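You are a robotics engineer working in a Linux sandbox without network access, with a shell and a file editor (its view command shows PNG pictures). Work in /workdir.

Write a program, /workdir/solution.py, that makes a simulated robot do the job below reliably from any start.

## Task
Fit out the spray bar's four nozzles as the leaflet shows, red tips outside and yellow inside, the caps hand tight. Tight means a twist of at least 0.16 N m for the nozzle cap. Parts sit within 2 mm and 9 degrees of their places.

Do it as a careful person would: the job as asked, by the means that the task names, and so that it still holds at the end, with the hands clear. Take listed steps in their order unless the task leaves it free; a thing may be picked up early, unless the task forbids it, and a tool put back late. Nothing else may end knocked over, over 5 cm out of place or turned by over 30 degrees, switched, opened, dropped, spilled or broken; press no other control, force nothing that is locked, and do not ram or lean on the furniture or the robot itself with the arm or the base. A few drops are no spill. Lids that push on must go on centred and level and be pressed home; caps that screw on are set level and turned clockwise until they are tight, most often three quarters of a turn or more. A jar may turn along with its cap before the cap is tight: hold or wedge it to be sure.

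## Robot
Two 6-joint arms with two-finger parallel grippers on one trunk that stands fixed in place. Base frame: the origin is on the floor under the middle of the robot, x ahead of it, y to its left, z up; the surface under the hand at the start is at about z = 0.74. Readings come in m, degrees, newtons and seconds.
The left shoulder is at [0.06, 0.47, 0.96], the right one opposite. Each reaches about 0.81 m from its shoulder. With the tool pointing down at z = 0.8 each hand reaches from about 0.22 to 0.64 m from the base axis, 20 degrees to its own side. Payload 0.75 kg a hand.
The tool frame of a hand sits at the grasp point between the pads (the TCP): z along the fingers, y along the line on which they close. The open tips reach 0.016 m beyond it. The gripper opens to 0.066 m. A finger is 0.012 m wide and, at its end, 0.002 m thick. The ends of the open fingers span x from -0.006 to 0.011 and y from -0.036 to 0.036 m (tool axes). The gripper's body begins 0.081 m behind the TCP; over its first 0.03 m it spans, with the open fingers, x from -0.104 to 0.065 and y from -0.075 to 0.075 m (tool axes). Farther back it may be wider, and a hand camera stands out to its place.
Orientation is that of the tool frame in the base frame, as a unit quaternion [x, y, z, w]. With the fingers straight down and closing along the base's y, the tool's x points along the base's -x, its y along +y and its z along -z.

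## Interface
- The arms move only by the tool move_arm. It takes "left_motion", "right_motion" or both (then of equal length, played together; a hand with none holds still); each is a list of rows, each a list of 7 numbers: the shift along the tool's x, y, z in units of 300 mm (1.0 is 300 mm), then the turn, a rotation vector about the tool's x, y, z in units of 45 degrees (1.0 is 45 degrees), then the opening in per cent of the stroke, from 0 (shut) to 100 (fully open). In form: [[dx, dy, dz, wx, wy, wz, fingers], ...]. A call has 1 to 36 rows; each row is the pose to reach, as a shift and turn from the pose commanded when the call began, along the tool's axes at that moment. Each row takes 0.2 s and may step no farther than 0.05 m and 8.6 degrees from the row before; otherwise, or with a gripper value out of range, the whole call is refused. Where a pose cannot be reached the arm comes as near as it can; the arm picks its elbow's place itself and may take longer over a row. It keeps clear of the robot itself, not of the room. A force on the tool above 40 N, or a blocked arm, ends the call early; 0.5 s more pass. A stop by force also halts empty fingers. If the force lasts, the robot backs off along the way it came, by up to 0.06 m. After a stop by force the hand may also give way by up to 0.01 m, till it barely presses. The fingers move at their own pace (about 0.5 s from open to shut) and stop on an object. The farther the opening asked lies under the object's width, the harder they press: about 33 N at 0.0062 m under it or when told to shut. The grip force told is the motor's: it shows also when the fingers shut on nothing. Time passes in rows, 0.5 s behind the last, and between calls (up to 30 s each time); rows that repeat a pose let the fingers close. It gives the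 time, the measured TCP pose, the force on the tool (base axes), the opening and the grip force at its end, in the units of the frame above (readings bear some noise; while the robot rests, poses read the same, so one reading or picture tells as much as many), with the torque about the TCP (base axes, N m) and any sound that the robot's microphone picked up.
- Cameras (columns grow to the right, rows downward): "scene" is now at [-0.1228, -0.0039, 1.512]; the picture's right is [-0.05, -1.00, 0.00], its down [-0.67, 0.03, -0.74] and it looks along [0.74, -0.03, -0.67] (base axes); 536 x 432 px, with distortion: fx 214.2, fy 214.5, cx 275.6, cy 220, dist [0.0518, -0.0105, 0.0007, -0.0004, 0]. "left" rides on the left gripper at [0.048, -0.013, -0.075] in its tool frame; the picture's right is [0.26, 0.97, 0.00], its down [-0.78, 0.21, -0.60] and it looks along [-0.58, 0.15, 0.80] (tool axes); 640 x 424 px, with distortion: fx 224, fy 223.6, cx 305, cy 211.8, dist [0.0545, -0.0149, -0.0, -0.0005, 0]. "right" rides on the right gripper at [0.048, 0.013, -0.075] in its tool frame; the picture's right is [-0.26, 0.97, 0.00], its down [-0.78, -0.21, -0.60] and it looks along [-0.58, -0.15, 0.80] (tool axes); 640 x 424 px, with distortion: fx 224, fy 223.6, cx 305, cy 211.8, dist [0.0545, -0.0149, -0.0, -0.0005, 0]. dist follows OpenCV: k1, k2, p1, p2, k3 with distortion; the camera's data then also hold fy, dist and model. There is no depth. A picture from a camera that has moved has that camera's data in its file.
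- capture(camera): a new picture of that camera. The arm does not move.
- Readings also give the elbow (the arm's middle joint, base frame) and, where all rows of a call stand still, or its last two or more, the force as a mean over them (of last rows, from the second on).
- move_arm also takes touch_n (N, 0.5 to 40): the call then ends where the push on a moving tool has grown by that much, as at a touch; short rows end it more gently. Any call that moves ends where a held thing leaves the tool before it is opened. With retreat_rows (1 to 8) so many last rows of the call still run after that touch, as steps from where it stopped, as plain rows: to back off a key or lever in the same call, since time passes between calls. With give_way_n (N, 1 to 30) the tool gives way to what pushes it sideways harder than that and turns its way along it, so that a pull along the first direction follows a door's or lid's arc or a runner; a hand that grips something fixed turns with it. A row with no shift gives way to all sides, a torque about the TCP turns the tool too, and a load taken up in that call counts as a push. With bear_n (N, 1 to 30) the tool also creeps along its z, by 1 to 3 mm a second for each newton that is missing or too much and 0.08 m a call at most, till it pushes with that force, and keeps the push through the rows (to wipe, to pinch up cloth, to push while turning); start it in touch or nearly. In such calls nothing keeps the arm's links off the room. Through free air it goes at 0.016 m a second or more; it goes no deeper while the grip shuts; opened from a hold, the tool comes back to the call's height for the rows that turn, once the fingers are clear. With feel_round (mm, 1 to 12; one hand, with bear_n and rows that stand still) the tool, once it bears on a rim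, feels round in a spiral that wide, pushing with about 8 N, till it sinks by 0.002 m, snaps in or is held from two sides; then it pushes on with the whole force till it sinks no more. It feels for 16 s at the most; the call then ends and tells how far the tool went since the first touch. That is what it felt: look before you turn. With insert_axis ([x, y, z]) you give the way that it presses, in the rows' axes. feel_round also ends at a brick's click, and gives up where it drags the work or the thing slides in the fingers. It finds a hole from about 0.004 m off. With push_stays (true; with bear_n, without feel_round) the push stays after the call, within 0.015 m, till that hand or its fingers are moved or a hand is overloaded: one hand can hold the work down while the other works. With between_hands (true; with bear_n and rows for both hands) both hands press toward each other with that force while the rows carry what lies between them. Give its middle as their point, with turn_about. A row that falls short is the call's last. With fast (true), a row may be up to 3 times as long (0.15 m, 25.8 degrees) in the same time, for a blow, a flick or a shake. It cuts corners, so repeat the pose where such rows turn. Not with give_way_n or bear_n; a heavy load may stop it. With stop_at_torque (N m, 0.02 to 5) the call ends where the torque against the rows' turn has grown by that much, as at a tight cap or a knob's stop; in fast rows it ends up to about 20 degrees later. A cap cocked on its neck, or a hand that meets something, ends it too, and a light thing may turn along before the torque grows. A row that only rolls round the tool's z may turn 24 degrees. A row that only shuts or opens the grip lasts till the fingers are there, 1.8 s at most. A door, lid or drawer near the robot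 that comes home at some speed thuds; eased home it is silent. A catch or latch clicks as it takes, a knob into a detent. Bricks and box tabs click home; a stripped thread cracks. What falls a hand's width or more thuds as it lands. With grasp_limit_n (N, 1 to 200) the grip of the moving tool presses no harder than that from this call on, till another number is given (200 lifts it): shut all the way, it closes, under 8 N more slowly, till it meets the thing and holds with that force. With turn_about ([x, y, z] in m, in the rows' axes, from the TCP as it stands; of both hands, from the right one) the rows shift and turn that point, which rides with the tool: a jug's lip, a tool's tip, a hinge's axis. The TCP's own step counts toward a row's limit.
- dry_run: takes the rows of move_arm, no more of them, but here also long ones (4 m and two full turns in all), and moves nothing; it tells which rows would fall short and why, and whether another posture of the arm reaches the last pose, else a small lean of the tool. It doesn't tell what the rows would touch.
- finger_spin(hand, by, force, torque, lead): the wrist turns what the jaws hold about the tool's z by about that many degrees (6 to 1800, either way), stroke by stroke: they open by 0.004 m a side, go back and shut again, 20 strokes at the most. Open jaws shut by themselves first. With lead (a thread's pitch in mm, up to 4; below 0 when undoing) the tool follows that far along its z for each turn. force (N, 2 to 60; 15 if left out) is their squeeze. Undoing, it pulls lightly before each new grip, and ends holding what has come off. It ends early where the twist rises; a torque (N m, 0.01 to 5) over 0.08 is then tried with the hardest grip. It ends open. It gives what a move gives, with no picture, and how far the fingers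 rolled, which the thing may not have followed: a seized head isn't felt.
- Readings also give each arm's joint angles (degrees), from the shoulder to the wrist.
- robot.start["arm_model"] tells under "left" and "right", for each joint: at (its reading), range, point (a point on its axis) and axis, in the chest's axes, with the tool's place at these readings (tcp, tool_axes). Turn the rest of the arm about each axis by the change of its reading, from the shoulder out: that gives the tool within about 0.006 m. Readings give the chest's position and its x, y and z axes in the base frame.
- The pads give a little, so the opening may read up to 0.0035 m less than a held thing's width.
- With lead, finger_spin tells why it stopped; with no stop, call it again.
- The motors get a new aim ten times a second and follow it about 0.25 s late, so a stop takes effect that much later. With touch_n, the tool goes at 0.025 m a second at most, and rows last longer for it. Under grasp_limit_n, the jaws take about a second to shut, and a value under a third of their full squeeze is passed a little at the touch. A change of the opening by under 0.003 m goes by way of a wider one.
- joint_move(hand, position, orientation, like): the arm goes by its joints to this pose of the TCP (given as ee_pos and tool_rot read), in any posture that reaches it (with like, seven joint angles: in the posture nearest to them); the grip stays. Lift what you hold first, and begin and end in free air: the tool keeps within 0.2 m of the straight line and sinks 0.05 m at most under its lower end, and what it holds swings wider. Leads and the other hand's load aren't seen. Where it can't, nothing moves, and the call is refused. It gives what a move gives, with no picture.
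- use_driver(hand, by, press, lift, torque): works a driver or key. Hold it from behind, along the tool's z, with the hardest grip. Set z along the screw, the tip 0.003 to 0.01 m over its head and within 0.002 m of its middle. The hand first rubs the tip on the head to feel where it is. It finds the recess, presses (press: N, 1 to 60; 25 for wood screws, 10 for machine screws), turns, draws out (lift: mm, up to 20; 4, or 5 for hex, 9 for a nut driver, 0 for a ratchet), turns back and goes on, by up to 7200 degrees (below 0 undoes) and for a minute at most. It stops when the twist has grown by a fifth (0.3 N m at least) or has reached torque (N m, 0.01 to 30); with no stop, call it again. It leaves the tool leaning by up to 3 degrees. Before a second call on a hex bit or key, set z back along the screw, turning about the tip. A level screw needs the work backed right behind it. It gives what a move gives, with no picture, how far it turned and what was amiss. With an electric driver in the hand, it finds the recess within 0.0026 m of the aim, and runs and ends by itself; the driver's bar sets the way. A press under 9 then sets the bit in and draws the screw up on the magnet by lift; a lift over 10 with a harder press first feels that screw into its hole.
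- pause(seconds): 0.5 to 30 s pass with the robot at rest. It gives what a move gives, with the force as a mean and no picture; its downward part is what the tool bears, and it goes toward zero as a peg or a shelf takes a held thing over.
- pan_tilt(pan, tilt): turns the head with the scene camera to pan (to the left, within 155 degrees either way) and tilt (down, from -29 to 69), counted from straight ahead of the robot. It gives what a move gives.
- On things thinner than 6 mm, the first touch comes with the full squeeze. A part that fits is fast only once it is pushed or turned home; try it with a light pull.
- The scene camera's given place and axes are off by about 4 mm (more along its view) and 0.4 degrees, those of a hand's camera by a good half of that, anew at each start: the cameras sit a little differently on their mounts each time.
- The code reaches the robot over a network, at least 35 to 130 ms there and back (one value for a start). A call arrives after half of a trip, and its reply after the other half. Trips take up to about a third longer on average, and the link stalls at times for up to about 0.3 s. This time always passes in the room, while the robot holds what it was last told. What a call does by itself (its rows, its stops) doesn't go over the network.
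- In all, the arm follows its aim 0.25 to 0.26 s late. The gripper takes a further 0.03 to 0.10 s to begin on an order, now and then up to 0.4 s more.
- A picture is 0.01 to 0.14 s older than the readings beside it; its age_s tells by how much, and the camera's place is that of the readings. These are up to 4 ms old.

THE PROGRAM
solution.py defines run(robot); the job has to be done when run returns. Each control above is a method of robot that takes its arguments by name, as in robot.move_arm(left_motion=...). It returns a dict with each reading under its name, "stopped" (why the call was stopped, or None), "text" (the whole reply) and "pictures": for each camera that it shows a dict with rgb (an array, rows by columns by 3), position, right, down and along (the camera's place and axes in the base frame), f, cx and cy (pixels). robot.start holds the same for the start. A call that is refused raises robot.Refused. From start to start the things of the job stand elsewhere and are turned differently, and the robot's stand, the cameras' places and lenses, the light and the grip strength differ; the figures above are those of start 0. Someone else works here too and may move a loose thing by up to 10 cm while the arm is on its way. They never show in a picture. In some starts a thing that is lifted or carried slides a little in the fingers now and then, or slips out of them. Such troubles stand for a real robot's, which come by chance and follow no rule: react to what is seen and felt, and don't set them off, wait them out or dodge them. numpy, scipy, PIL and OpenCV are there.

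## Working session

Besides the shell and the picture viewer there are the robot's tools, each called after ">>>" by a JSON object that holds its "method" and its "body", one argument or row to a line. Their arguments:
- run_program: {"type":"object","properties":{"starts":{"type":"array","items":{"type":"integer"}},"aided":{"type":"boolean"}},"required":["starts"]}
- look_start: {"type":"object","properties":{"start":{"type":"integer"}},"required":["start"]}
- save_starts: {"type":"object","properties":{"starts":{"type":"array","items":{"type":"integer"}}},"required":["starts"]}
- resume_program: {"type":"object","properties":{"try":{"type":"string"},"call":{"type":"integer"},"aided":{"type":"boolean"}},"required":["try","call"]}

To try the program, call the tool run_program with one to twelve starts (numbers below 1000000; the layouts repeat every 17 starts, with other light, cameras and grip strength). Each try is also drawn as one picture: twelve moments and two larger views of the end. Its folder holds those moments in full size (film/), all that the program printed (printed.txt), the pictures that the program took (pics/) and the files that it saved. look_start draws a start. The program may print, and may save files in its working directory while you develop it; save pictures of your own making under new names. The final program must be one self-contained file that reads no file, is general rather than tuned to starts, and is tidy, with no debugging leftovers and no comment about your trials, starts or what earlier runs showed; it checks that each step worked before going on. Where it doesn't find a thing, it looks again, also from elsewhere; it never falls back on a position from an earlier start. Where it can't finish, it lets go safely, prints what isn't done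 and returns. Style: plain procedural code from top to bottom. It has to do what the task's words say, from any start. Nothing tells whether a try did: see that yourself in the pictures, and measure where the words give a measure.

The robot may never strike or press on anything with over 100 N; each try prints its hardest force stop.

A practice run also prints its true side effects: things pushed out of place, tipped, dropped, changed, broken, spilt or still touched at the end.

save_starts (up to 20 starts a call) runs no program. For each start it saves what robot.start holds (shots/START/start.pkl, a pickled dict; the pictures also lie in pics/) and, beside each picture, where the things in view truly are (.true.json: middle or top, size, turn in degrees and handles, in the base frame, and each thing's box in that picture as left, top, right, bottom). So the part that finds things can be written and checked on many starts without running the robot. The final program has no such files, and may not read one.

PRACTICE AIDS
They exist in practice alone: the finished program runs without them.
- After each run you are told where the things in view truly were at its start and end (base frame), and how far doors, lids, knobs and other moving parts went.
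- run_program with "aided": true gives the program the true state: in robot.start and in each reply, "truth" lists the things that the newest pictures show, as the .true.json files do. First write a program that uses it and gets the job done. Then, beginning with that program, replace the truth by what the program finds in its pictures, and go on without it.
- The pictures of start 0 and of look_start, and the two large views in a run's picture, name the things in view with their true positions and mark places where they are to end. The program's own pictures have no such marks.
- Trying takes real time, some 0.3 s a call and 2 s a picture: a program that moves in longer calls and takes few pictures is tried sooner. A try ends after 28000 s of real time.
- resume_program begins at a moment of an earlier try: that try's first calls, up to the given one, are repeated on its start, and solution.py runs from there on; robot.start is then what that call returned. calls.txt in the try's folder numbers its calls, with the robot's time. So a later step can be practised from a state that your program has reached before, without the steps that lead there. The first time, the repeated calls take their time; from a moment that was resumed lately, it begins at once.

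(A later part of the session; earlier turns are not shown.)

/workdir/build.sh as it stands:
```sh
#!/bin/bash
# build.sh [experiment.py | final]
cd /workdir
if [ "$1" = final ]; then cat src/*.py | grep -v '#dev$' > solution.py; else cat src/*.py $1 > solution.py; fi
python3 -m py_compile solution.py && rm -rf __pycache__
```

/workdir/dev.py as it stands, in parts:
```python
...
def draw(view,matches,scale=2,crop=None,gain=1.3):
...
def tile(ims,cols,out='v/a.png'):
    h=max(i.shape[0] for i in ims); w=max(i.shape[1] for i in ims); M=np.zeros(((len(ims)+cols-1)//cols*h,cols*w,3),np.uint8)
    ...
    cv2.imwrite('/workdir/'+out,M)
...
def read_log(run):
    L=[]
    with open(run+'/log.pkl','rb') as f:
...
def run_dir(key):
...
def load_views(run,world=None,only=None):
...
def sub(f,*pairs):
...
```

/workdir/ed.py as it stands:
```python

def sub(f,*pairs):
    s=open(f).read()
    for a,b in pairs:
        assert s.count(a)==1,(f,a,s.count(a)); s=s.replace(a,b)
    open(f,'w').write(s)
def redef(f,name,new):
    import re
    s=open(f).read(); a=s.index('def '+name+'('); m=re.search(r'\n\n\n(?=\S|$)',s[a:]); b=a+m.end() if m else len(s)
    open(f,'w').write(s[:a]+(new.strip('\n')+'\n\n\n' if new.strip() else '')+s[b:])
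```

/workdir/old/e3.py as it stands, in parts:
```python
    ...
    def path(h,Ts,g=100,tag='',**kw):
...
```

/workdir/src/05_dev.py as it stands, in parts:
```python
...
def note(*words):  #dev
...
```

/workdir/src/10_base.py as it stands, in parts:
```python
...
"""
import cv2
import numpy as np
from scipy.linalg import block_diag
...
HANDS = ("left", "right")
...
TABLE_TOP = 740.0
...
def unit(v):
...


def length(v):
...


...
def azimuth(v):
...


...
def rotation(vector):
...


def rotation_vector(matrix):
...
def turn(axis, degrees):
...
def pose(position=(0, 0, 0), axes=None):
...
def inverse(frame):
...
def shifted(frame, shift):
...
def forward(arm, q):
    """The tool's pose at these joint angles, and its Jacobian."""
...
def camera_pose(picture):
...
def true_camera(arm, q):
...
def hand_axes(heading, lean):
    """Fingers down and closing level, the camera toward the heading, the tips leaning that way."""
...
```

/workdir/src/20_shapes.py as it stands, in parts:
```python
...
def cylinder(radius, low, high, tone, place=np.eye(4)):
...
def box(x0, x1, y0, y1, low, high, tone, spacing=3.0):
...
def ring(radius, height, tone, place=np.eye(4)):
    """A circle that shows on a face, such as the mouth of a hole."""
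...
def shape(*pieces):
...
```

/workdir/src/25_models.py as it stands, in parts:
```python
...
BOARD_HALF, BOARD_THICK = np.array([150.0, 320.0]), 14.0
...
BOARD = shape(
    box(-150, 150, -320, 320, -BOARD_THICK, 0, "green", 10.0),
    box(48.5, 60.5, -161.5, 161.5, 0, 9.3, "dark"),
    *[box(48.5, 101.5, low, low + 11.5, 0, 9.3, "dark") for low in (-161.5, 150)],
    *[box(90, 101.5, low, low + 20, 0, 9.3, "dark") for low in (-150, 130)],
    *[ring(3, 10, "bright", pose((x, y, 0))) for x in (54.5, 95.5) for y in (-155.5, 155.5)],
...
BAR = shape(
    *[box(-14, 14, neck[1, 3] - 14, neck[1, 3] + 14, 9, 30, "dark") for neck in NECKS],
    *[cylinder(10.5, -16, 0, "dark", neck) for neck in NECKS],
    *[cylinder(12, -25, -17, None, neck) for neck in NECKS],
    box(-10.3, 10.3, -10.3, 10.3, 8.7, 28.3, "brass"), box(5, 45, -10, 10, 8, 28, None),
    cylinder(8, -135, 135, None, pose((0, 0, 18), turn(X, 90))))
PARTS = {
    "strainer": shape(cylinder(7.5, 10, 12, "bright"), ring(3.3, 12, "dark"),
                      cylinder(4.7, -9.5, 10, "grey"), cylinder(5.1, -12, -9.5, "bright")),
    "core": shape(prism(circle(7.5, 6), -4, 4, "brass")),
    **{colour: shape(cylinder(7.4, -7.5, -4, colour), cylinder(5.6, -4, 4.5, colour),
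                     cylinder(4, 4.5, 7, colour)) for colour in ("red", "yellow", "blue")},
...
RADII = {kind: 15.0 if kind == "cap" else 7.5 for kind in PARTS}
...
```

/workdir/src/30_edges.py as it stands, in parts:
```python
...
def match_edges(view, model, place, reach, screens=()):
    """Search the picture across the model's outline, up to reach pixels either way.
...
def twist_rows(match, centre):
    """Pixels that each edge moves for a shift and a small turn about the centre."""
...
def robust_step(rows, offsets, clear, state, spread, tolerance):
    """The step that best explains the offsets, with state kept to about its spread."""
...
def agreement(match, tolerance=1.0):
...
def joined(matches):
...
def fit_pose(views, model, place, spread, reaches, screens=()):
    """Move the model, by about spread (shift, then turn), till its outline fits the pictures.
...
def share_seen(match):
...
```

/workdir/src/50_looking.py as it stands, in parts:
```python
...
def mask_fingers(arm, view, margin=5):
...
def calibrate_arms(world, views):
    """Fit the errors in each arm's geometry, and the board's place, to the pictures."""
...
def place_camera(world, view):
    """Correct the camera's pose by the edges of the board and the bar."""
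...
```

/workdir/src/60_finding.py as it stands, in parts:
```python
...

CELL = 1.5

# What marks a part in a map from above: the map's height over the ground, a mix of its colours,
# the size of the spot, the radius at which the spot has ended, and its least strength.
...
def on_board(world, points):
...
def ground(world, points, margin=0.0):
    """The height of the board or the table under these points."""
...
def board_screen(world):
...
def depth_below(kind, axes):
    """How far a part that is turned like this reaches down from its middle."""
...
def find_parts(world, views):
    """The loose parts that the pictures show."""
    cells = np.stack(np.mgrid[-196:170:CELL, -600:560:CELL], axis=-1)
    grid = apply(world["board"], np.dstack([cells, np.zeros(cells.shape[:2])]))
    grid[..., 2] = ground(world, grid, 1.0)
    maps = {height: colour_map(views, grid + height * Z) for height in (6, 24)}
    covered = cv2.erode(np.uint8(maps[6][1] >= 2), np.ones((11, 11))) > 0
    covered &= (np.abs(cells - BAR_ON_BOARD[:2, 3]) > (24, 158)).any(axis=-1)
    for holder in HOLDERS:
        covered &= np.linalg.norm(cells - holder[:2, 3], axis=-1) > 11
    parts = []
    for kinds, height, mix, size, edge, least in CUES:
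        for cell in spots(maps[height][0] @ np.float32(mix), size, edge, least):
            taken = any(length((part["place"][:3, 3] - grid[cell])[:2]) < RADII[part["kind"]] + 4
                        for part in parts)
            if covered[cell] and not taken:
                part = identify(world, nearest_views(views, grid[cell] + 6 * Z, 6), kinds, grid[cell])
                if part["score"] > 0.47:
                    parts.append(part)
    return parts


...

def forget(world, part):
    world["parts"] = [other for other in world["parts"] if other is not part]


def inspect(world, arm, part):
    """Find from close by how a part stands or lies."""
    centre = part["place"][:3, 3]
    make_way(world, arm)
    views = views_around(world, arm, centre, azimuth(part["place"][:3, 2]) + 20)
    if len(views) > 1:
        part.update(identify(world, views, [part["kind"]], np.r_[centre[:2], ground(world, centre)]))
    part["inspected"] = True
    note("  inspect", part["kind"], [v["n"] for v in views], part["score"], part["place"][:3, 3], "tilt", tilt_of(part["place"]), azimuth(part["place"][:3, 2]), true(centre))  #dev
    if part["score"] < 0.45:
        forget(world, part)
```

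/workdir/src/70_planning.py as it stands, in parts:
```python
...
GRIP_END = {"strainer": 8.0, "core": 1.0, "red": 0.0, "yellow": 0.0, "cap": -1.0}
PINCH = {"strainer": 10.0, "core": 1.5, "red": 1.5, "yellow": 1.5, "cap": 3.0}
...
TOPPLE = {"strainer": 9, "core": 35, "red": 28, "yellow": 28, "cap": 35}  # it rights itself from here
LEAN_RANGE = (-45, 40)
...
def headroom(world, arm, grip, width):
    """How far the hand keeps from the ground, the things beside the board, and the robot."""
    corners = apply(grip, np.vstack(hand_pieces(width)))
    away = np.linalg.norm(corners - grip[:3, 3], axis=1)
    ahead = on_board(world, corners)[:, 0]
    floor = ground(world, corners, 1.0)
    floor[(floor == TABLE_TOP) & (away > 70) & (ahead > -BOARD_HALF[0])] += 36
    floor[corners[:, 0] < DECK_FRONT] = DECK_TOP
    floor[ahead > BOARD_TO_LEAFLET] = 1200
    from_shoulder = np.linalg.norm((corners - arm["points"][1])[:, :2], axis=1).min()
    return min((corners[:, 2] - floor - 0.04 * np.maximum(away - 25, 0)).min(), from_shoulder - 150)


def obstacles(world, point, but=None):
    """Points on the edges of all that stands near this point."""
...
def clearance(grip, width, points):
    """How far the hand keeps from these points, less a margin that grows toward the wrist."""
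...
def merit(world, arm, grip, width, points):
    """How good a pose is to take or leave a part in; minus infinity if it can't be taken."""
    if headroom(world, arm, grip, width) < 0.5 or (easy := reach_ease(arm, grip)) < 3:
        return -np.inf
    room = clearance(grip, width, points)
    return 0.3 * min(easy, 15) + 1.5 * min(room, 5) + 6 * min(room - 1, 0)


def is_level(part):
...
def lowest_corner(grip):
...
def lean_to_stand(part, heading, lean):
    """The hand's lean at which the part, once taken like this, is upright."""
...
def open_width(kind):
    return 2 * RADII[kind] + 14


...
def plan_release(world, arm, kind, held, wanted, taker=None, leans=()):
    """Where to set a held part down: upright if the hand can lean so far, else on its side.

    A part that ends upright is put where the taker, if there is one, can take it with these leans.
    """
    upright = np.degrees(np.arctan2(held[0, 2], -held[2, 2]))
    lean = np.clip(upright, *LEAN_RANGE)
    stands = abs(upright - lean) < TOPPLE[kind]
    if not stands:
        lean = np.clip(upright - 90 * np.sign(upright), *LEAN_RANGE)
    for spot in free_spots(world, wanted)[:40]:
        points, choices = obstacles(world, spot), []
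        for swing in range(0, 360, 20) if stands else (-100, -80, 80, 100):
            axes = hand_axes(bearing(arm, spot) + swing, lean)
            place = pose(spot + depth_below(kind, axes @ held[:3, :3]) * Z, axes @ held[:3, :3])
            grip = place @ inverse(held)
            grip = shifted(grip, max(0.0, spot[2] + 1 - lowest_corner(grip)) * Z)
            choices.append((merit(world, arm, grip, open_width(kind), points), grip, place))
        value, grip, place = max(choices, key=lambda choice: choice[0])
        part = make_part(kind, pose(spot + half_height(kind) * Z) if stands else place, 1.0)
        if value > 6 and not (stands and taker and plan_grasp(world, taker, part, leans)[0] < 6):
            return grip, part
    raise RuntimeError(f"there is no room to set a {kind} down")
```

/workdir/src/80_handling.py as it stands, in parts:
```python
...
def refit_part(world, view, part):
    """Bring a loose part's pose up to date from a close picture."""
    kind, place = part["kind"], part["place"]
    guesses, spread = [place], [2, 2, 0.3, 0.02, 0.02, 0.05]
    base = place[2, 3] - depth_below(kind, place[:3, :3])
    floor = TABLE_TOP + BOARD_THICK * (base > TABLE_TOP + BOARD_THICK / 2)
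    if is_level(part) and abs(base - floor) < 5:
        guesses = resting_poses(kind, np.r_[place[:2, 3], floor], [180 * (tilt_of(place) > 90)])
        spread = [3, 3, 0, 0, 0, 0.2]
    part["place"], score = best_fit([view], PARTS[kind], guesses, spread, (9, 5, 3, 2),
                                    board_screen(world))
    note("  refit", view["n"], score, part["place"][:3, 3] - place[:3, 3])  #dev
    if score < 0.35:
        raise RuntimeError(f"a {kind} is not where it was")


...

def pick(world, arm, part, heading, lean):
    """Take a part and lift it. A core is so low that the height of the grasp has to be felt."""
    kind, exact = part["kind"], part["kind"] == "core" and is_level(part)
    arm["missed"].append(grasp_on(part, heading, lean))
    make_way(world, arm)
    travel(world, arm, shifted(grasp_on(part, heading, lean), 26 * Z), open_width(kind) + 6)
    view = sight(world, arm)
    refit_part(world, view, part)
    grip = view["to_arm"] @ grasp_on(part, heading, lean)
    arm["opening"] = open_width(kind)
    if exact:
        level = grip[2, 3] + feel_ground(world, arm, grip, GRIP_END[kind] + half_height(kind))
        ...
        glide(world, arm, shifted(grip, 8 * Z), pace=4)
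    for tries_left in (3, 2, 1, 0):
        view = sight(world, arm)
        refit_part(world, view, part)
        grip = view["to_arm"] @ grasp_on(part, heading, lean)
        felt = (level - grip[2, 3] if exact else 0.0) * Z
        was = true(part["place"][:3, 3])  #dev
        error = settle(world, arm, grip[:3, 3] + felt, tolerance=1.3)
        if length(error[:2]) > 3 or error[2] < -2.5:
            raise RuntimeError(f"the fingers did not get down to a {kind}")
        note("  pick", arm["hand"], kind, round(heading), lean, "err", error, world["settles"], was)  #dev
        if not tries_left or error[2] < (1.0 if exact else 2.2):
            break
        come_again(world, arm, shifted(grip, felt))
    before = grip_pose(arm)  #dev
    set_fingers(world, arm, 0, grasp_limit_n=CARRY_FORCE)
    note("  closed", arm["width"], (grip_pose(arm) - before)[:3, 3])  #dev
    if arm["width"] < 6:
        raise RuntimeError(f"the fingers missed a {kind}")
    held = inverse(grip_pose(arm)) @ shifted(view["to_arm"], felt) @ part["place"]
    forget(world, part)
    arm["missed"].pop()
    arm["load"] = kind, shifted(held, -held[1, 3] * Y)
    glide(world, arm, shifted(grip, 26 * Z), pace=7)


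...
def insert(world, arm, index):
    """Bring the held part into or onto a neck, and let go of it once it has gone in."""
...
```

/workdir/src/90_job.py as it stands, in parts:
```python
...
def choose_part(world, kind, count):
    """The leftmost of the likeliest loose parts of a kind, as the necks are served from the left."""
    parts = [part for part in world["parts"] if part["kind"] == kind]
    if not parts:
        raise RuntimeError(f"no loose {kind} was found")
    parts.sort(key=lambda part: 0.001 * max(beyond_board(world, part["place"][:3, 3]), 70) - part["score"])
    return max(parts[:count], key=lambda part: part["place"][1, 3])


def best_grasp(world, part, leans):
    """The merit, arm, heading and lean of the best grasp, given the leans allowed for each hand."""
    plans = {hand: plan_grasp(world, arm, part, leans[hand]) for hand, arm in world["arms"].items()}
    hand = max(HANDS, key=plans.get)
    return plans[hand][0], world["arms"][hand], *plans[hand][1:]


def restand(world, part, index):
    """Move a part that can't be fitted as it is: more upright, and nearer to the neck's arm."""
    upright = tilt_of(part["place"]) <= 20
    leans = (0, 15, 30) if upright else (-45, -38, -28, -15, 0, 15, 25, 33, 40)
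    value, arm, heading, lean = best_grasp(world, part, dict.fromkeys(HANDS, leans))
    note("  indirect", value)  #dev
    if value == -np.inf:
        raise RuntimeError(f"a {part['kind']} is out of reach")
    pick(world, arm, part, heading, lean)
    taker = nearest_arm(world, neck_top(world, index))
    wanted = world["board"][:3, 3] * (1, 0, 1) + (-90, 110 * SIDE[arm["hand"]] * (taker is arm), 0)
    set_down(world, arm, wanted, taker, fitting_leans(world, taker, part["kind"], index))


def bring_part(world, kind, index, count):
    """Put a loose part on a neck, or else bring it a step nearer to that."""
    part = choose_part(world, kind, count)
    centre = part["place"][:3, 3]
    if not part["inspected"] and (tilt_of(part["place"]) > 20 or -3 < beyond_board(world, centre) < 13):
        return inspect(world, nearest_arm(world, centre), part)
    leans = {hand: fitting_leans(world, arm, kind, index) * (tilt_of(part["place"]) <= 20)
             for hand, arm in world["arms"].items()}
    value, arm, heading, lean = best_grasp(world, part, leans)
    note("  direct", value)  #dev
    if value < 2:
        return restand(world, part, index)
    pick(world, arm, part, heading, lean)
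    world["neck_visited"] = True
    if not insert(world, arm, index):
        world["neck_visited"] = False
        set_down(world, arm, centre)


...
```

View /workdir/v/a.png

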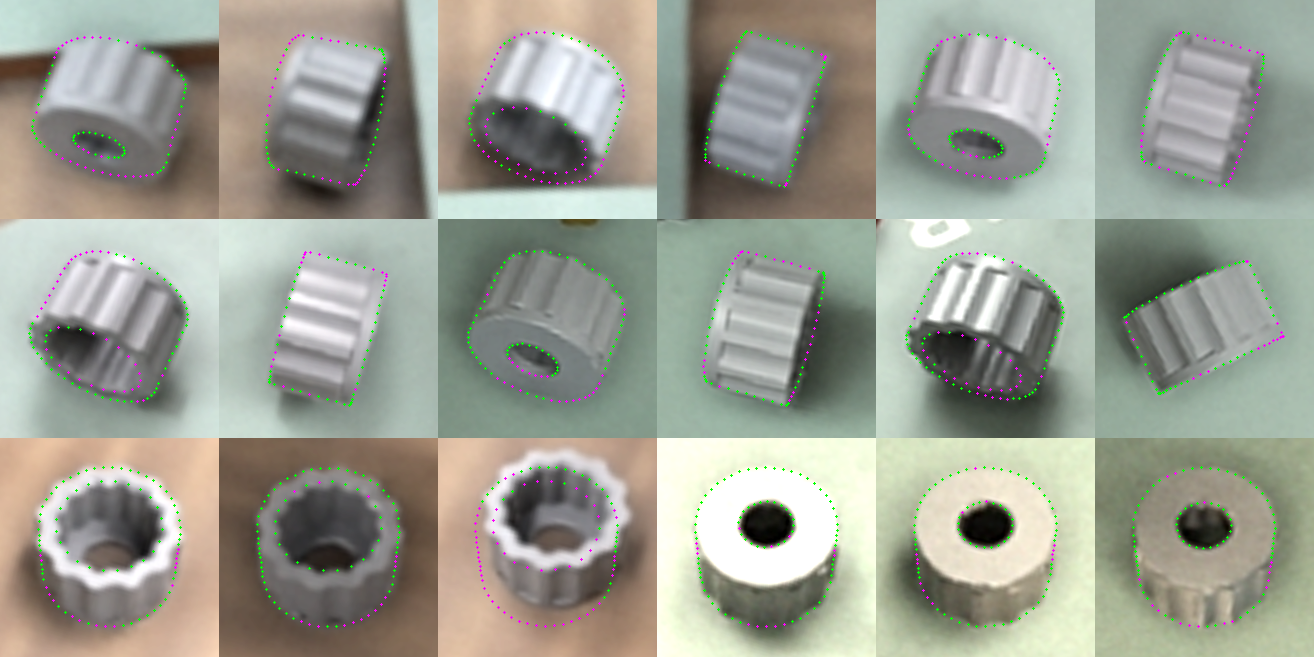

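```bash
cd /workdir && cat > /tmp/f.py <<'E'
import sys; sys.path.insert(0,'/workdir')
from dev import *
data=pickle.load(open('/tmp/caps.pkl','rb'))
w,V,p=data[3]
for v in V: print(v['n'],v['fit'],np.degrees(v['q']))
v=V[2]; tile([draw(v,[match_edges(v,BOARD,w['board'],3),match_edges(v,BAR,w['bar'],3),match_edges(v,PARTS['cap'],p['place'],3)],scale=1.5)],1)
def sc(model): return np.array([share_seen(fit_pose(V,model,p['place'],[1,1,1,.03,.03,.03],(4,3,2),board_screen(w))[1]) for w,V,p in data])
for R,Rt,lo,mid,hi,Ri in [(15,15,-9,7,9,11.3),(14.6,14.6,-9,7,9,11.3),(14.6,14.6,-8.5,7,8.5,11.3),(15,15,-8.5,7,8.5,11.3),(14.6,14,-8.5,7,8.7,11.3),(14.8,14,-8.7,6.5,8.7,11.3),(14.3,14,-8.5,7,8.5,11.3),(14.6,14,-8.5,7,8.7,11.8),(14.6,14,-8.5,7,8.7,10.8),(14.8,14.3,-8.3,7,8.3,11.3)]:
    m=shape(cylinder(R,lo,mid,'grey'),cylinder(Rt,mid,hi,'grey'),ring(5.8,hi,'dark'),ring(Ri,-lo,'dark',pose(axes=turn(X,180))))
    s=sc(m); print(R,Rt,lo,mid,hi,Ri,s,s.mean().round(3))
E
python3 /tmp/f.py
```

```text
29 (array([-0.  ,  0.03, -0.01,  0.  , -0.02, -0.07]), np.float64(24.638186472046918)) [ 35.12  10.71 114.91 -17.99  58.46 114.77]
30 (array([-1.85, -1.61, -1.37, -0.31,  0.37, -0.05]), np.float64(45.58810816136423)) [ 13.94  -5.57 136.46   2.7   33.99  -8.48]
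31 (array([-0.39,  0.04, -0.09,  0.13,  0.08,  0.21]), np.float64(185.3627400098146)) [   2.49   16.32  106.75   14.99   62.13 -115.39]
15 15 -9 7 9 11.3 [0.44 0.49 0.55 0.5  0.67] 0.531
14.6 14.6 -9 7 9 11.3 [0.42 0.49 0.54 0.47 0.65] 0.512
14.6 14.6 -8.5 7 8.5 11.3 [0.42 0.45 0.51 0.44 0.62] 0.491
15 15 -8.5 7 8.5 11.3 [0.47 0.46 0.56 0.48 0.67] 0.528
14.6 14 -8.5 7 8.7 11.3 [0.42 0.43 0.51 0.45 0.53] 0.47
14.8 14 -8.7 6.5 8.7 11.3 [0.44 0.45 0.53 0.44 0.55] 0.481
14.3 14 -8.5 7 8.5 11.3 [0.42 0.42 0.49 0.45 0.48] 0.451
14.6 14 -8.5 7 8.7 11.8 [0.42 0.44 0.52 0.42 0.53] 0.466
14.6 14 -8.5 7 8.7 10.8 [0.42 0.43 0.51 0.45 0.53] 0.469
14.8 14.3 -8.3 7 8.3 11.3 [0.43 0.44 0.51 0.44 0.61] 0.486
```

View /workdir/v/a.png

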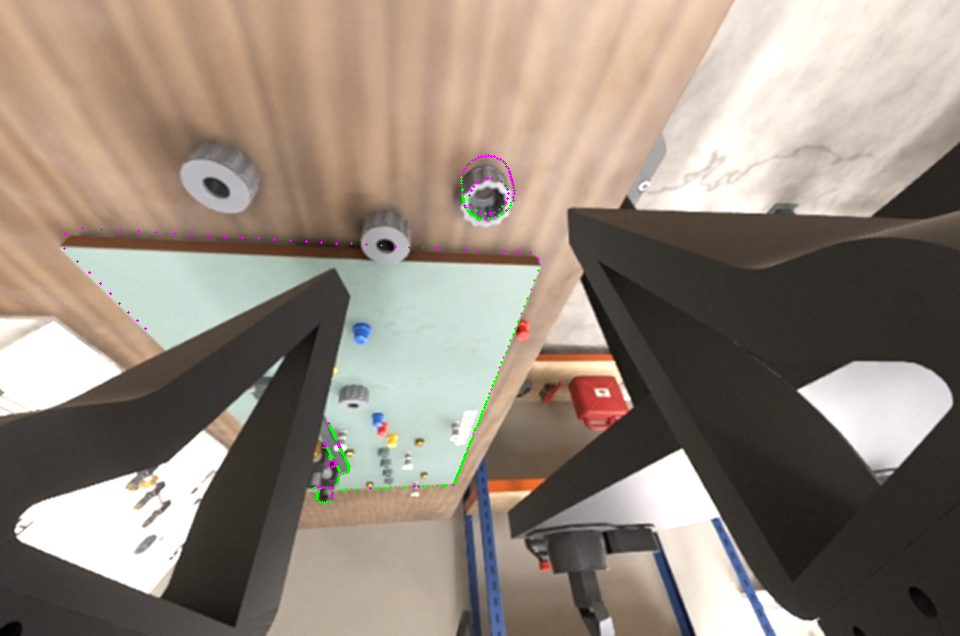

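```bash
cd /workdir && cat > /tmp/f.py <<'E'
import sys; sys.path.insert(0,'/workdir')
from dev import *
for r in sorted(glob.glob('runs/027_*')):
    w=pickle.load(open(r+'/s0.pkl','rb')); L=[e for e in read_log(r) if e['kind']=='look']
    files=sorted([f for f in glob.glob(r+'/pics/*.json') if not 'scene' in f and not 'true' in f and not os.path.basename(f).startswith('000_')],key=lambda f:int(os.path.basename(f).split('_')[0]))[-len(L):]
    D={'left':[],'right':[]}
    for e,f in zip(L,files):
        j=json.load(open(f)); a=w['arms'][e['hand']]
        m=inverse(forward(a,e['q'])[0])@camera_pose(j); D[e['hand']].append(np.r_[e['n'],m[:3,3],np.degrees(rotation_vector(m[:3,:3]))])
    for h,d in D.items():
        d=np.array(d); d[:,1:]-=np.median(d[:,1:],0); n=np.linalg.norm(d[:,1:4],axis=1); k=n.argmax()
        print(r[-7:],h,'med %.2f'%np.median(n),'max',d[k])
print(j.keys())
E
python3 /tmp/f.py; grep -A2 "^calib\|^fingers" runs/027_start3/notes.txt | cut -c1-250 | head -8
```

```text
_start0 left med 1.04 max [73.    0.08  2.    0.27 -0.12 -0.12  0.04]
_start0 right med 1.11 max [59.    2.72  1.05  1.63 -0.03 -0.16 -0.06]
_start1 left med 0.76 max [ 5.   -0.29 -1.48 -0.39 -0.05  0.01 -0.17]
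_start1 right med 1.09 max [32.    1.87 -2.11 -0.1   0.03 -0.02 -0.01]
start19 left med 0.68 max [ 7.   -0.15  2.1  -0.24  0.    0.01  0.06]
start19 right med 1.65 max [76.    2.76 -0.02 -0.93 -0.01  0.06  0.05]
start22 left med 0.75 max [ 6.    0.2  -1.9   0.02 -0.08 -0.03  0.  ]
start22 right med 1.11 max [53.   -2.23 -1.51 -1.26  0.1  -0.05 -0.07]
start23 left med 0.99 max [ 6.    2.08  0.7   0.98 -0.05  0.03 -0.04]
start23 right med 1.84 max [67.    3.48 -1.45  0.12  0.   -0.04 -0.01]
start27 left med 0.95 max [34.    0.09  1.68 -0.07 -0.1  -0.09  0.07]
start27 right med 1.00 max [58.    1.62  2.73  0.14 -0.08 -0.13 -0.02]
_start3 left med 0.85 max [ 6.   -1.56 -0.69 -0.94  0.05  0.01  0.  ]
_start3 right med 1.43 max [33.   -1.61  1.52 -1.2  -0.1   0.08  0.02]
start32 left med 1.01 max [ 7.    0.97 -0.93  0.63  0.11 -0.14 -0.08]
start32 right med 1.65 max [44.    1.89 -0.27 -1.46  0.17  0.    0.09]
_start4 left med 1.07 max [37.   -0.39 -1.71  0.03 -0.1  -0.01 -0.05]
_start4 right med 1.20 max [22.   -2.05 -1.82 -0.83  0.06 -0.03 -0.04]
dict_keys(['position', 'right', 'down', 'along', 'f', 'cx', 'cy', 'fy', 'dist', 'model', 'age_s'])
fingers left [-1.63 -2.8  -1.58] 0.91
fingers right [ 3.14  0.95 -2.5 ] 0.97
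calibration [ 0.3  0.6  0.5  0.3 -0.   0.  -0.2 -0.5  0.6  0.6  0.8  1.9  0.4  0.2 -0.1 -0.5  0.1 -0.   0.6  0.  -0.2 -0.4 -0.1 -0.  -0.3 -0.6  0.5  1.5  0.2 -1.6 -0.1 -0.3  0.   0.1 -0.  -0.  -6.3 -4.5  0.3] 0.74 0.57
parts red 0.92 t0 red 0.80 t0 blu 0.87 t0 blu 0.88 t0 yel 0.93 t0 yel 0.92 t0 cor 0.81 t0 cor 0.75 t0 cor 0.76 t0 cor 0.79 t0 cap 0.69 t0 cap 0.71 t180 cap 0.71 t0 cap 0.69 t0 str 0.73 t0 str 0.71 t0 str 0.71 t0 str 0.77 t0
STEP 0 odd 1 call 66 time 119.2
```

```bash
cd /workdir && cat > /tmp/f.py <<'E'
import sys; sys.path.insert(0,'/workdir')
from dev import *
r=run_dir(sys.argv[1]); w=pickle.load(open(r+'/s0.pkl','rb'))
def pc(world,view):
    state = np.zeros(6)
    for reach in (14,10,7,5,3,2):
        eye = view["camera"][:3, 3]
        match = joined([match_edges(view, BOARD, world["board"], reach),match_edges(view, BAR, world["bar"], reach)])
        step = robust_step(-twist_rows(match, eye), match["offset"], 0.3 * match["clear"], state,[2.5] * 3 + [0.006] * 3, reach / 3)
        state += step
        view["camera"] = pose(eye + step[:3], rotation(step[3:]) @ view["camera"][:3, :3])
    return state*[1,1,1,57.3,57.3,57.3],round(agreement(match).sum()),len(match['offset'])
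for v in load_views(r,w):
    if v['hand']==sys.argv[2]:
        f=v['fit']; v['camera']=true_camera(w['arms'][v['hand']],v['q'])
        print(v['n'],np.degrees(v['q']).round().astype(int),round(f[1]),*pc(w,v))
E
python3 /tmp/f.py 027_start3 right | sed 's/  */ /g'
```

```text
15 [ 73 48 54 -25 59 -123] 34 [-0.49 0.09 0.04 0.02 0.03 -0.06] 34 35
16 [ 69 27 92 -32 44 -110] 37 [-0.21 -0. -0.03 0.01 0.02 -0.09] 37 38
17 [ 64 12 118 -40 37 -99] 43 [-0.57 -0.76 0.5 -0.07 0.02 -0.11] 43 46
18 [ 55 -1 135 -44 36 -90] 46 [-0.77 -0.54 -0.03 -0.03 0.06 -0.08] 47 51
19 [ 44 -2 136 -38 54 -61] 30 [-1.17 -2.69 -1.1 -0.22 0.14 -0.11] 31 36
20 [ 7 34 75 0 101 0] 25 [-0.46 -3.7 0.34 -0.25 0.04 -0.06] 30 40
21 [ 24 41 62 0 106 0] 181 [-0.16 -0.09 -0.18 0.04 -0.05 -0.1 ] 180 234
22 [ 45 50 45 -18 108 -39] 237 [-0.41 -0.34 0.14 0.01 -0.02 -0.1 ] 237 344
23 [ -3 20 105 34 38 112] 72 [ 0.36 -0.26 0.35 0.01 0.03 0.03] 73 109
24 [ 12 24 98 32 40 115] 143 [ 0.24 0.41 -0.6 -0.04 -0.02 0.1 ] 143 196
25 [ 25 34 81 28 46 121] 171 [ 0.07 0.02 -0.05 0.11 0.03 0.07] 171 320
26 [ 35 50 51 23 58 130] 257 [ 0.12 -0.48 -0.47 0.08 -0.05 0.05] 254 440
27 [ 44 35 79 25 44 128] 146 [ 0.4 0.08 0.06 -0.01 0.07 0. ] 144 204
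28 [ 30 18 108 34 34 117] 139 [ 0.09 0.5 -0.33 -0.06 -0.03 0.08] 140 194
29 [ 35 11 115 -18 58 115] 25 [ 1.2 0.01 -0.07 0. -0.09 -0.05] 26 33
30 [ 14 -6 136 3 34 -8] 46 [-2.8 -3.32 -1.7 -0.23 0.13 -0.04] 60 72
31 [ 2 16 107 15 62 -115] 185 [-0.51 0.12 -1.57 0.28 0.23 0.14] 191 322
32 [23 47 82 -9 91 -9] 8 [ 0.01 -2.75 -0.64 -0.12 0.02 -0.07] 9 10
33 [23 49 81 -9 89 -9] 1 [-0.55 -3.14 -0.47 -0.12 0.04 -0.06] 8 11
34 [ 29 48 80 47 69 -122] 15 [-1.65 0.1 -0.6 -0.07 0.12 0.11] 23 79
35 [ 57 31 82 -18 67 98] 160 [-1.44 1.01 1.8 0.08 -0.15 -0.01] 163 196
36 [ 42 20 101 4 44 -16] 401 [-0.13 -0.42 -0.79 0.31 0.01 -0. ] 402 576
37 [ 37 43 61 13 81 -111] 196 [-0.04 -1.57 -0.06 -0.15 0.19 -0.01] 196 316
38 [ 46 23 97 2 44 169] 25 [ 0.71 -0.36 0.16 -0.06 -0.04 -0.04] 25 41
```

```bash
cd /workdir && cat > t17.py <<'E'
from dev import *
def sides(w,V):
    out={}
    for v in V:
        v['camera']=true_camera(w['arms'][v['hand']],v['q']); m=match_edges(v,BOARD,w['board'],10)
        P=on_board(w,m['points']); g=(BOARD['tone'][m['chosen']]=='green')&(m['clear']>.5)&(np.linalg.norm(m['points']-v['camera'][:3,3],axis=1)<330)
        for name,sel,d in (('F',P[:,0]<-149.9,-X),('B',P[:,0]>149.9,X),('R',P[:,1]<-319.9,-Y),('L',P[:,1]>319.9,Y)):
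            for low in (0,1):
                s=g&sel&((P[:,2]<-13)==low)
                if s.sum()>4: out.setdefault((v['hand'][0],name),[]).append('%d%s%.1f'%(v['n'],'_' if low else ':',np.median(m['offset'][s]/(m['slope'][s]@d))))
    return out
if __name__=='__main__':
  for r in sys.argv[1:]:
    r=run_dir(r); w=pickle.load(open(r+'/s0.pkl','rb')); print(r)
    for k,v in sorted(sides(w,load_views(r,w,only=range(41))).items()):
        if k[1] in 'RL': print('  ',*k,*v)
E
python3 t17.py 027_start3 027_start19 027_start22 027_start4 027_start32
```

```text
/workdir/runs/027_start3
   l L 3:-0.8 4:-0.1 5_-2.6 6_-4.1 7:0.4 8:-0.0 9_-6.6 10:0.1 11:-0.4 14:0.2
   l R 1:-0.3
   r L 15:-0.2
   r R 17:-1.8 18:-0.7 19_-4.5 20_-5.2 21:0.4 22:-0.5 23_-8.0 24:0.4 25:0.6 28:-0.1 29:-0.1 30_-5.5 31_-12.2 32_-3.3 33_-3.6
/workdir/runs/027_start19
   l L 3:-1.6 4:-0.7 5_-2.6 6_-4.9 7:-0.1 8:-0.0 9_-6.8 10:0.1 11:0.3 14:-0.4
   l R 1:0.2
   r L 15:0.0
   r R 17:-2.4 18:-1.0 19_-5.2 20_-4.7 21:0.4 22:-0.7 23_-7.9 24:0.6 25:-0.1 28:-0.1 29:-1.0 30:-1.3 31_-1.1 32_-8.3 33:0.3 34:0.3
/workdir/runs/027_start22
   l L 3:-1.8 4:-0.8 5_-3.2 6_-4.6 7:0.1 8:-0.3 9_-6.4 10:0.4 11:-0.1 14:0.3 35:-1.7 36:-0.6 37_-2.8 38_-4.6 39:-0.2 40:-0.8
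   l R 1:-0.2 33:1.1
   r L 15:-0.9
   r R 17:-1.3 18:-0.3 19_-3.8 20_-4.8 21:0.2 22:0.1 23_-7.5 24:0.1 25:0.1 28:0.2
/workdir/runs/027_start4
   l L 4:-0.5 5:0.1 6_-1.5 7:-0.4 8:0.1 9_-3.8 10:0.1 11:-0.0 15:-0.5 35:-1.1 37:-0.2 38:-2.3 39:-2.4
   l R 1:-0.4
   r R 18:-3.0 19_-2.7 20_-9.1 22_-0.7 23:0.1 24_-10.6 25_-2.2 26:1.0 27:-0.3 29:-0.1 30:0.3 31_-9.0 32_-3.1 33:-0.7 34_-0.5
/workdir/runs/027_start32
   l L 3:-0.9 4:0.1 5_-6.0 6_-5.9 7_-0.1 8:0.1 9_-9.9 10_-2.0 11:0.1 12:-0.1 15:-0.1 37:0.4
   r L 16:1.0
   r R 19:-2.2 20_-1.2 21_-2.6 22:0.8 23:-0.0 24_-5.2 25:0.2 26:0.1 30:-1.3 38:-0.3 39:1.8 40_-8.3
```

```bash
cd /workdir && python3 - <<'E'
from ed import *
sub('src/25_models.py',('''    box(-150, 150, -320, 320, -BOARD_THICK, 0, "green", 10.0),
''','''    box(-150, 150, -320, 320, -BOARD_THICK, -0.1, None, 2.0),
    box(-150, 150, -320, 320, -0.1, 0, "green", 10.0),
'''))
E
cat > t2.py <<'E'
from dev import *
for s in sys.argv[1:]:
    run=run_dir(s); w=pickle.load(open(sorted(glob.glob(run+'/[ts]0.pkl'))[-1],'rb')); V=load_views(run,only=range(w['shots']+1))
    for v in V: v.pop('rgb'); mask_fingers(w['arms'][v['hand']],v)
    calibrate_arms(w,V)
    for v in V: place_camera(w,v)
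    print(s,w['board'][:3,3],np.std([v['fit'][0] for v in V],axis=0), open(run+'/notes.txt').read().split('calibration')[1].split('\n')[0][-10:])
    pickle.dump((w,V),open('/tmp/sv%s.pkl'%s.split('start')[1],'wb'))
E
(python3 t2.py 027_start3 027_start0 027_start4 > /tmp/a.txt &  python3 t2.py 027_start1 025_start11 025_start12 > /tmp/b.txt; wait); cat /tmp/a.txt /tmp/b.txt | sed 's/  */ /g'; python3 - <<'E'
from t17 import *
for s in (3,4):
    w,V=pickle.load(open(f'/tmp/sv{s}.pkl','rb'))
    for k,v in sorted(sides(w,V).items()): print('  ',*k,*v)
E
```

```text
calibration [-0. 0.2 0.5 0.2 -0. 0. -0.3 -0.4 0.5 0.6 0.9 1.9 0.4 0.3 -0. -0.5 0.1 -0. 0.1 -0.1 0.2 -0.1 -0.1 -0. -0.3 -0.2 0.3 1.4 0.5 -1.5 -0.1 0.2 -0.2 -0. -0.1 -0. -0.6 -0.4 -0.1] 0.77 0.62
027_start3 [501.12 11.04 754. ] [0.16 0.18 0.16 0.05 0.03 0.04] 0.74 0.57
calibration [ 0.1 -1.4 0.4 0.4 -0. -0. 0.6 -0.1 0.2 -1.9 1.3 4. 0.2 0.1 -0.1 -0. 0.2 -0. 0. 1.4 0.1 -0. -0.2 0. 0.5 0.2 -0.2 -1.5 1.5 -2.2 0.1 -0.1 -0.1 0.1 0. -0. -0.6 -0.1 0. ] 0.75 0.6
027_start0 [450.25 110.64 754. ] [0.15 0.14 0.18 0.04 0.02 0.04] 0.73 0.56
calibration [-0. 1.7 0.4 0. 0. 0. -0.7 -0.2 0.2 1.9 0.5 0.9 0.3 -0. -0.1 -0.1 0.4 -0. 0.2 -1.6 1.1 -0.1 0. -0. -0.9 -0.3 0.2 3.3 0. -2.5 0.3 0.1 -0.4 0.2 0.3 -0. -1.4 -0.9 -0.2] 0.76 0.63
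027_start4 [453.87 61.79 754. ] [0.17 0.18 0.19 0.04 0.03 0.03] 0.74 0.58
calibration [-0. -0.9 0.1 0.2 0.4 -0. 0.2 -0.5 0.1 0.7 0.6 0.8 0.4 -0.2 0.2 -0.1 -0.1 -0. 0.1 1. -0. -0.4 0.4 -0. -0. -0.9 0.5 -1.3 1.9 -1.5 0. 0.3 0. -0.1 0. -0. -0.8 -0.9 -0.1] 0.77 0.64
027_start1 [449.78 -43.66 754. ] [0.13 0.18 0.15 0.04 0.03 0.05] 0.75 0.59
calibration [ 0. -1.2 -0.1 0.1 0.2 -0. 0.4 -0.2 -0.1 -1.8 1.3 1.1 0.2 -0. 0.2 -0. 0.1 -0. 0. 1.2 -0.2 -0.3 -0.8 0. 0.8 0.3 0.4 -2. -0.2 0.3 -0.1 0.1 0. 0. 0. 0. -0.3 -0.1 -0. ] 0.75 0.6
025_start11 [502.6 61.35 754. ] [0.15 0.16 0.21 0.05 0.03 0.05] 0.71 0.53
calibration [ 0.1 -1. 0.5 0.4 0.2 0. -0.4 -0.5 0.2 -0.5 0.4 -0.2 0.4 -0.1 -0. 0.2 -0. 0. -0. 1. 0.4 -0.3 -0. 0. 0.8 -0.3 0.3 -0.7 -2.3 1.6 0.1 -0.1 -0.3 0.1 -0.2 0. -0.1 0.4 0. ] 0.77 0.62
025_start12 [407.41 13.86 754. ] [0.17 0.16 0.21 0.05 0.04 0.04] 0.73 0.57
   l B 7:-0.3 8:-1.0 10:-1.0 11:-1.0 12:-0.5
   l F 1:-0.1 2:-0.1 3:0.1 4:-0.0 5:0.5 6:-0.2 7:-0.4 8:-0.2 11:0.1 12:-0.2 13:-0.1 14:-0.3
   l L 3:-0.9 4:-0.3 5:0.4 6:0.1 7:0.2 8:-0.2 9:0.1 10:-0.1 11:-0.5 14:-0.2
   l R 1:-0.6
   r B 21:-0.7 24:-0.5 25:-0.4 26:-0.7 28:-0.7
   r F 15:0.2 16:0.4 17:0.2 18:-0.1 19:0.2 20:-0.7 21:0.1 22:0.2 25:0.0 26:-0.5 27:-0.1 28:0.3
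   r L 15:-1.1
   r R 17:-0.1 18:0.1 19:0.3 20:0.3 21:0.0 22:-0.1 23:0.1 24:-0.1 25:0.5 28:-0.4
   l B 6:-0.8 7:-0.6 8:-0.9 9:-0.5 10:-0.6 11:-0.6 12:-0.6 15:-1.4
   l F 1:-0.3 2:0.3 3:0.1 4:0.1 5:-0.0 6:0.1 7:-0.1 8:0.3 11:-0.6 12:-0.8 13:0.2 14:-0.5 15:-0.2
   l L 4:-0.5 5:0.1 6:-0.2 7:-0.5 8:0.1 9:0.2 10:-0.0 11:-0.1 15:-0.6
   l R 1:-0.5 13:0.1
   r B 22:0.6 23:-0.3 25:-0.9 26:-0.4 27:-0.5 29:-0.9 30:-0.6
   r F 16:0.3 17:-0.0 18:-0.1 19:-0.1 20:-0.2 21:0.3 22:-0.3 23:-0.0 27:-0.2 28:-0.3 29:0.1 30:0.2
   r R 18:-0.3 19:-0.1 20:0.3 21:0.9 22:0.4 23:0.1 24:0.4 25:0.1 26:0.5 27:-0.1 29:0.6 30:-0.4
```

```bash
cd /workdir && python3 - <<'E'
from ed import *
sub('src/25_models.py',('''    box(-150, 150, -320, 320, -BOARD_THICK, -0.1, None, 2.0),
''','''    *[box(-150, 150, -320, 320, low, low + 4.9, None, 2.0) for low in (-5, -BOARD_THICK)],
'''))
f='src/70_planning.py'
sub(f,('''    ahead = on_board(world, corners)[:, 0]
    floor = ground(world, corners, 1.0)
    floor[(floor == TABLE_TOP) & (away > 70) & (ahead > -BOARD_HALF[0])] += 36
''','''    ahead, beside, _ = on_board(world, corners).T
    floor = ground(world, corners, -2.0)
    floor[(np.abs(beside) > BOARD_HALF[1] + 90) & (away > 70) & (ahead > -BOARD_HALF[0])] += 30
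'''),
('''1.5 * min(room, 5) + 6 * min(room - 1, 0)''','''1.5 * min(room, 5) + 8 * min(room - 2, 0)'''),
('''    return 2 * RADII[kind] + 14''','''    return 2 * RADII[kind] + 13'''),
('''plan_grasp(world, taker, part, leans)[0] < 6''','''plan_grasp(world, taker, part, leans)[0] < 6'''))
redef(f,'grasp_on','''
def grasp_on(part, grasp):
    """The pose in which the fingers' ends pinch the end of the part that is toward the hand.

    A grasp is the hand's heading and lean, and by how much it keeps ahead of the part's middle.
    """
    (heading, lean, ahead), place, kind = grasp, part["place"], part["kind"]
    axes, middle = hand_axes(heading, lean), place[:3, 3] + ahead * turn(Z, heading) @ X
    if is_level(part):
        return pose(middle + GRIP_END[kind] * Z, axes) @ pose(np.clip(lean / 4, -5, 5) * X)
    toward_hand = -np.sign(place[:3, 2] @ axes[:, 2]) * place[:3, 2]
    grip = pose(middle + PINCH[kind] * toward_hand, axes) @ pose(3.5 * Z)
    floor = place[2, 3] - depth_below(kind, place[:3, :3])
    return shifted(grip, max(0.0, floor + 1.3 - lowest_corner(grip)) * Z)
''')
redef(f,'plan_grasp','''
def plan_grasp(world, arm, part, leans, shifts=(0,)):
    """The best grasp with one of these leans and shifts, and its merit."""
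    place, kind, choices = part["place"], part["kind"], [(-np.inf, ())]
    points = obstacles(world, place[:3, 3], part)
    if is_level(part):
        headings = dict.fromkeys(range(0, 360, 15), 0)
    else:
        headings = {azimuth(place[:3, 2]) + side + skew: abs(skew)
                    for side in (0, 180) for skew in range(-21, 22, 7)}
    for heading, lean, ahead in product(headings, leans, shifts):
        upright = lean_to_stand(part, heading, lean)
        beyond = abs(upright - np.clip(upright, *LEAN_RANGE))
        grip = grasp_on(part, (heading, lean, ahead))
        misses = sum(length((grip - other) / (1, 1, 1, 20)) < 1 for other in arm["missed"])
        cost = (0.15 * headings[heading] + 0.06 * abs(lean - 32) + 0.7 * abs(ahead) + 4 * misses
                + 0.15 * beyond + 3 * (beyond > TOPPLE[kind]))
        choices.append((merit(world, arm, grip, open_width(kind), points) - cost,
                        (heading, lean, ahead)))
    return max(choices)
''')
sub('src/10_base.py',('''import cv2
''','''from itertools import product

import cv2
'''))
f='src/80_handling.py'
s=open(f).read().replace('grasp_on(part, heading, lean)','grasp_on(part, grasp)').replace('def pick(world, arm, part, heading, lean)','def pick(world, arm, part, grasp)').replace('round(heading), lean, "err"','np.round(grasp), "err"'); open(f,'w').write(s)
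sub(f,('''    arm["load"] = kind, shifted(held, -held[1, 3] * Y)
''','''    squaring = rotation(np.cross(held[:3, 2], unit(held[:3, 2] * (1, 0, 1))))
    arm["load"] = kind, pose(held[:3, 3] * (1, 0, 1), squaring @ held[:3, :3])
'''),
('''        if length(error[:2]) > 3 or error[2] < -2.5:
            raise RuntimeError(f"the fingers did not get down to a {kind}")
        note("  pick", arm["hand"], kind, np.round(grasp), "err", error, world["settles"], was)  #dev
''','''        note("  pick", arm["hand"], kind, np.round(grasp), "err", error, world["settles"], was)  #dev
        if length(error[:2]) > 3 or error[2] < -2.5:
            raise RuntimeError(f"the fingers did not get down to a {kind}")
'''),('''    if score < 0.35:
        raise RuntimeError(f"a {kind} is not where it was")''','''    if score < LEAST_SCORE:
        raise RuntimeError(f"a {kind} is not where it was")'''))
f='src/60_finding.py'
sub(f,('''    if part["score"] < 0.45:
        forget(world, part)
''',''),('''def forget(world, part):
    world["parts"] = [other for other in world["parts"] if other is not part]


''',''),('''part["score"] > 0.47''','''part["score"] > LEAST_SCORE + 0.1'''),('''CELL = 1.5
''','''CELL = 1.5
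LEAST_SCORE = 0.33  # share of a part's outline that has to show
'''))
sub('src/80_handling.py',('''    forget(world, part)
''','''    world["parts"] = [other for other in world["parts"] if other is not part]
'''))
f='src/90_job.py'
s=open(f).read().replace('heading, lean','grasp'); open(f,'w').write(s)
redef(f,'best_grasp','''
def best_grasp(world, part, leans, shifts=(0,)):
    """The best arm, with the merit of its grasp and the grasp, given the leans for each hand."""
    plans = {hand: plan_grasp(world, arm, part, leans[hand], shifts)
             for hand, arm in world["arms"].items()}
    hand = max(HANDS, key=plans.get)
    return world["arms"][hand], *plans[hand]
''')
sub(f,('value, arm, grasp = best_grasp(world, part, dict.fromkeys(HANDS, leans))','arm, value, grasp = best_grasp(world, part, dict.fromkeys(HANDS, leans), (-3, 0, 3))'),
('value, arm, grasp = best_grasp(world, part, leans)','arm, value, grasp = best_grasp(world, part, leans)'),
('''if part["kind"] == kind]''','''if part["kind"] == kind and part["score"] > LEAST_SCORE]'''),
('(0, 15, 30) if upright else (-45, -38, -28, -15, 0, 15, 25, 33, 40)','(-15, 8, 30) if upright else (-45, -38, -28, -15, 8, 22, 33, 40)'),
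('if value < 2:','if value < 4:'))
E
cat > /tmp/f.py <<'E'
import sys; sys.path.insert(0,'/workdir')
from dev import *
for r,pk in (('027_start0','s1'),('027_start22','s1'),('027_start22','s3'),('027_start23','s1'),('027_start23','s3'),('027_start32','s1'),('027_start4','s2')):
    w=pickle.load(open(f'runs/{r}/{pk}.pkl','rb'))
    for a in w['arms'].values(): a['missed']=[]
    p=[p for p in w['parts'] if p['inspected']][0]
    if p['kind']=='core': w['parts']=[q for q in w['parts'] if q['kind']!='strainer']
    t=time.time(); a,v,g=best_grasp(w,p,dict.fromkeys(HANDS,(-45, -38, -28, -15, 8, 22, 33, 40)),(-3,0,3))
    print(r,p['kind'],a['hand'],round(v,1),g,'room',clearance(grasp_on(p,g),28,obstacles(w,p['place'][:3,3],p)),lean_to_stand(p,*g[:2]),time.time()-t)
E
python3 /tmp/f.py
```

```text
027_start0 core left 5.3 (269.265368657976, 33, -3) room 3.0860587429488913 -56.20825800118999 0.5662131309509277
027_start22 core left 6.2 (359.9428345041889, 22, -3) room 5.148481044175572 -23.88581880111903 0.8171284198760986
027_start22 core left 7.1 (360.82875106341805, 22, -3) room 4.914102514169722 -15.233890262594628 1.1638967990875244
027_start23 core right 3.4 (-181.12007545745, -15, 3) room 4.546248914241381 17.359395509653694 0.91326904296875
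027_start23 core right 1.8 (-178.71301754674695, -15, 3) room 4.334128159950869 15.937877488930212 0.7571523189544678
027_start32 core left -1.2 (-179.42732998310925, -15, 3) room 2.7719297891993877 72.82809531622311 0.6389386653900146
027_start4 strainer left 0.4 (-161.65813921639943, 8, 0) room 19.176020130548963 87.6229557955387 0.996558666229248
```

```bash
cd /workdir && ./build.sh
```

```text
(no output)
```

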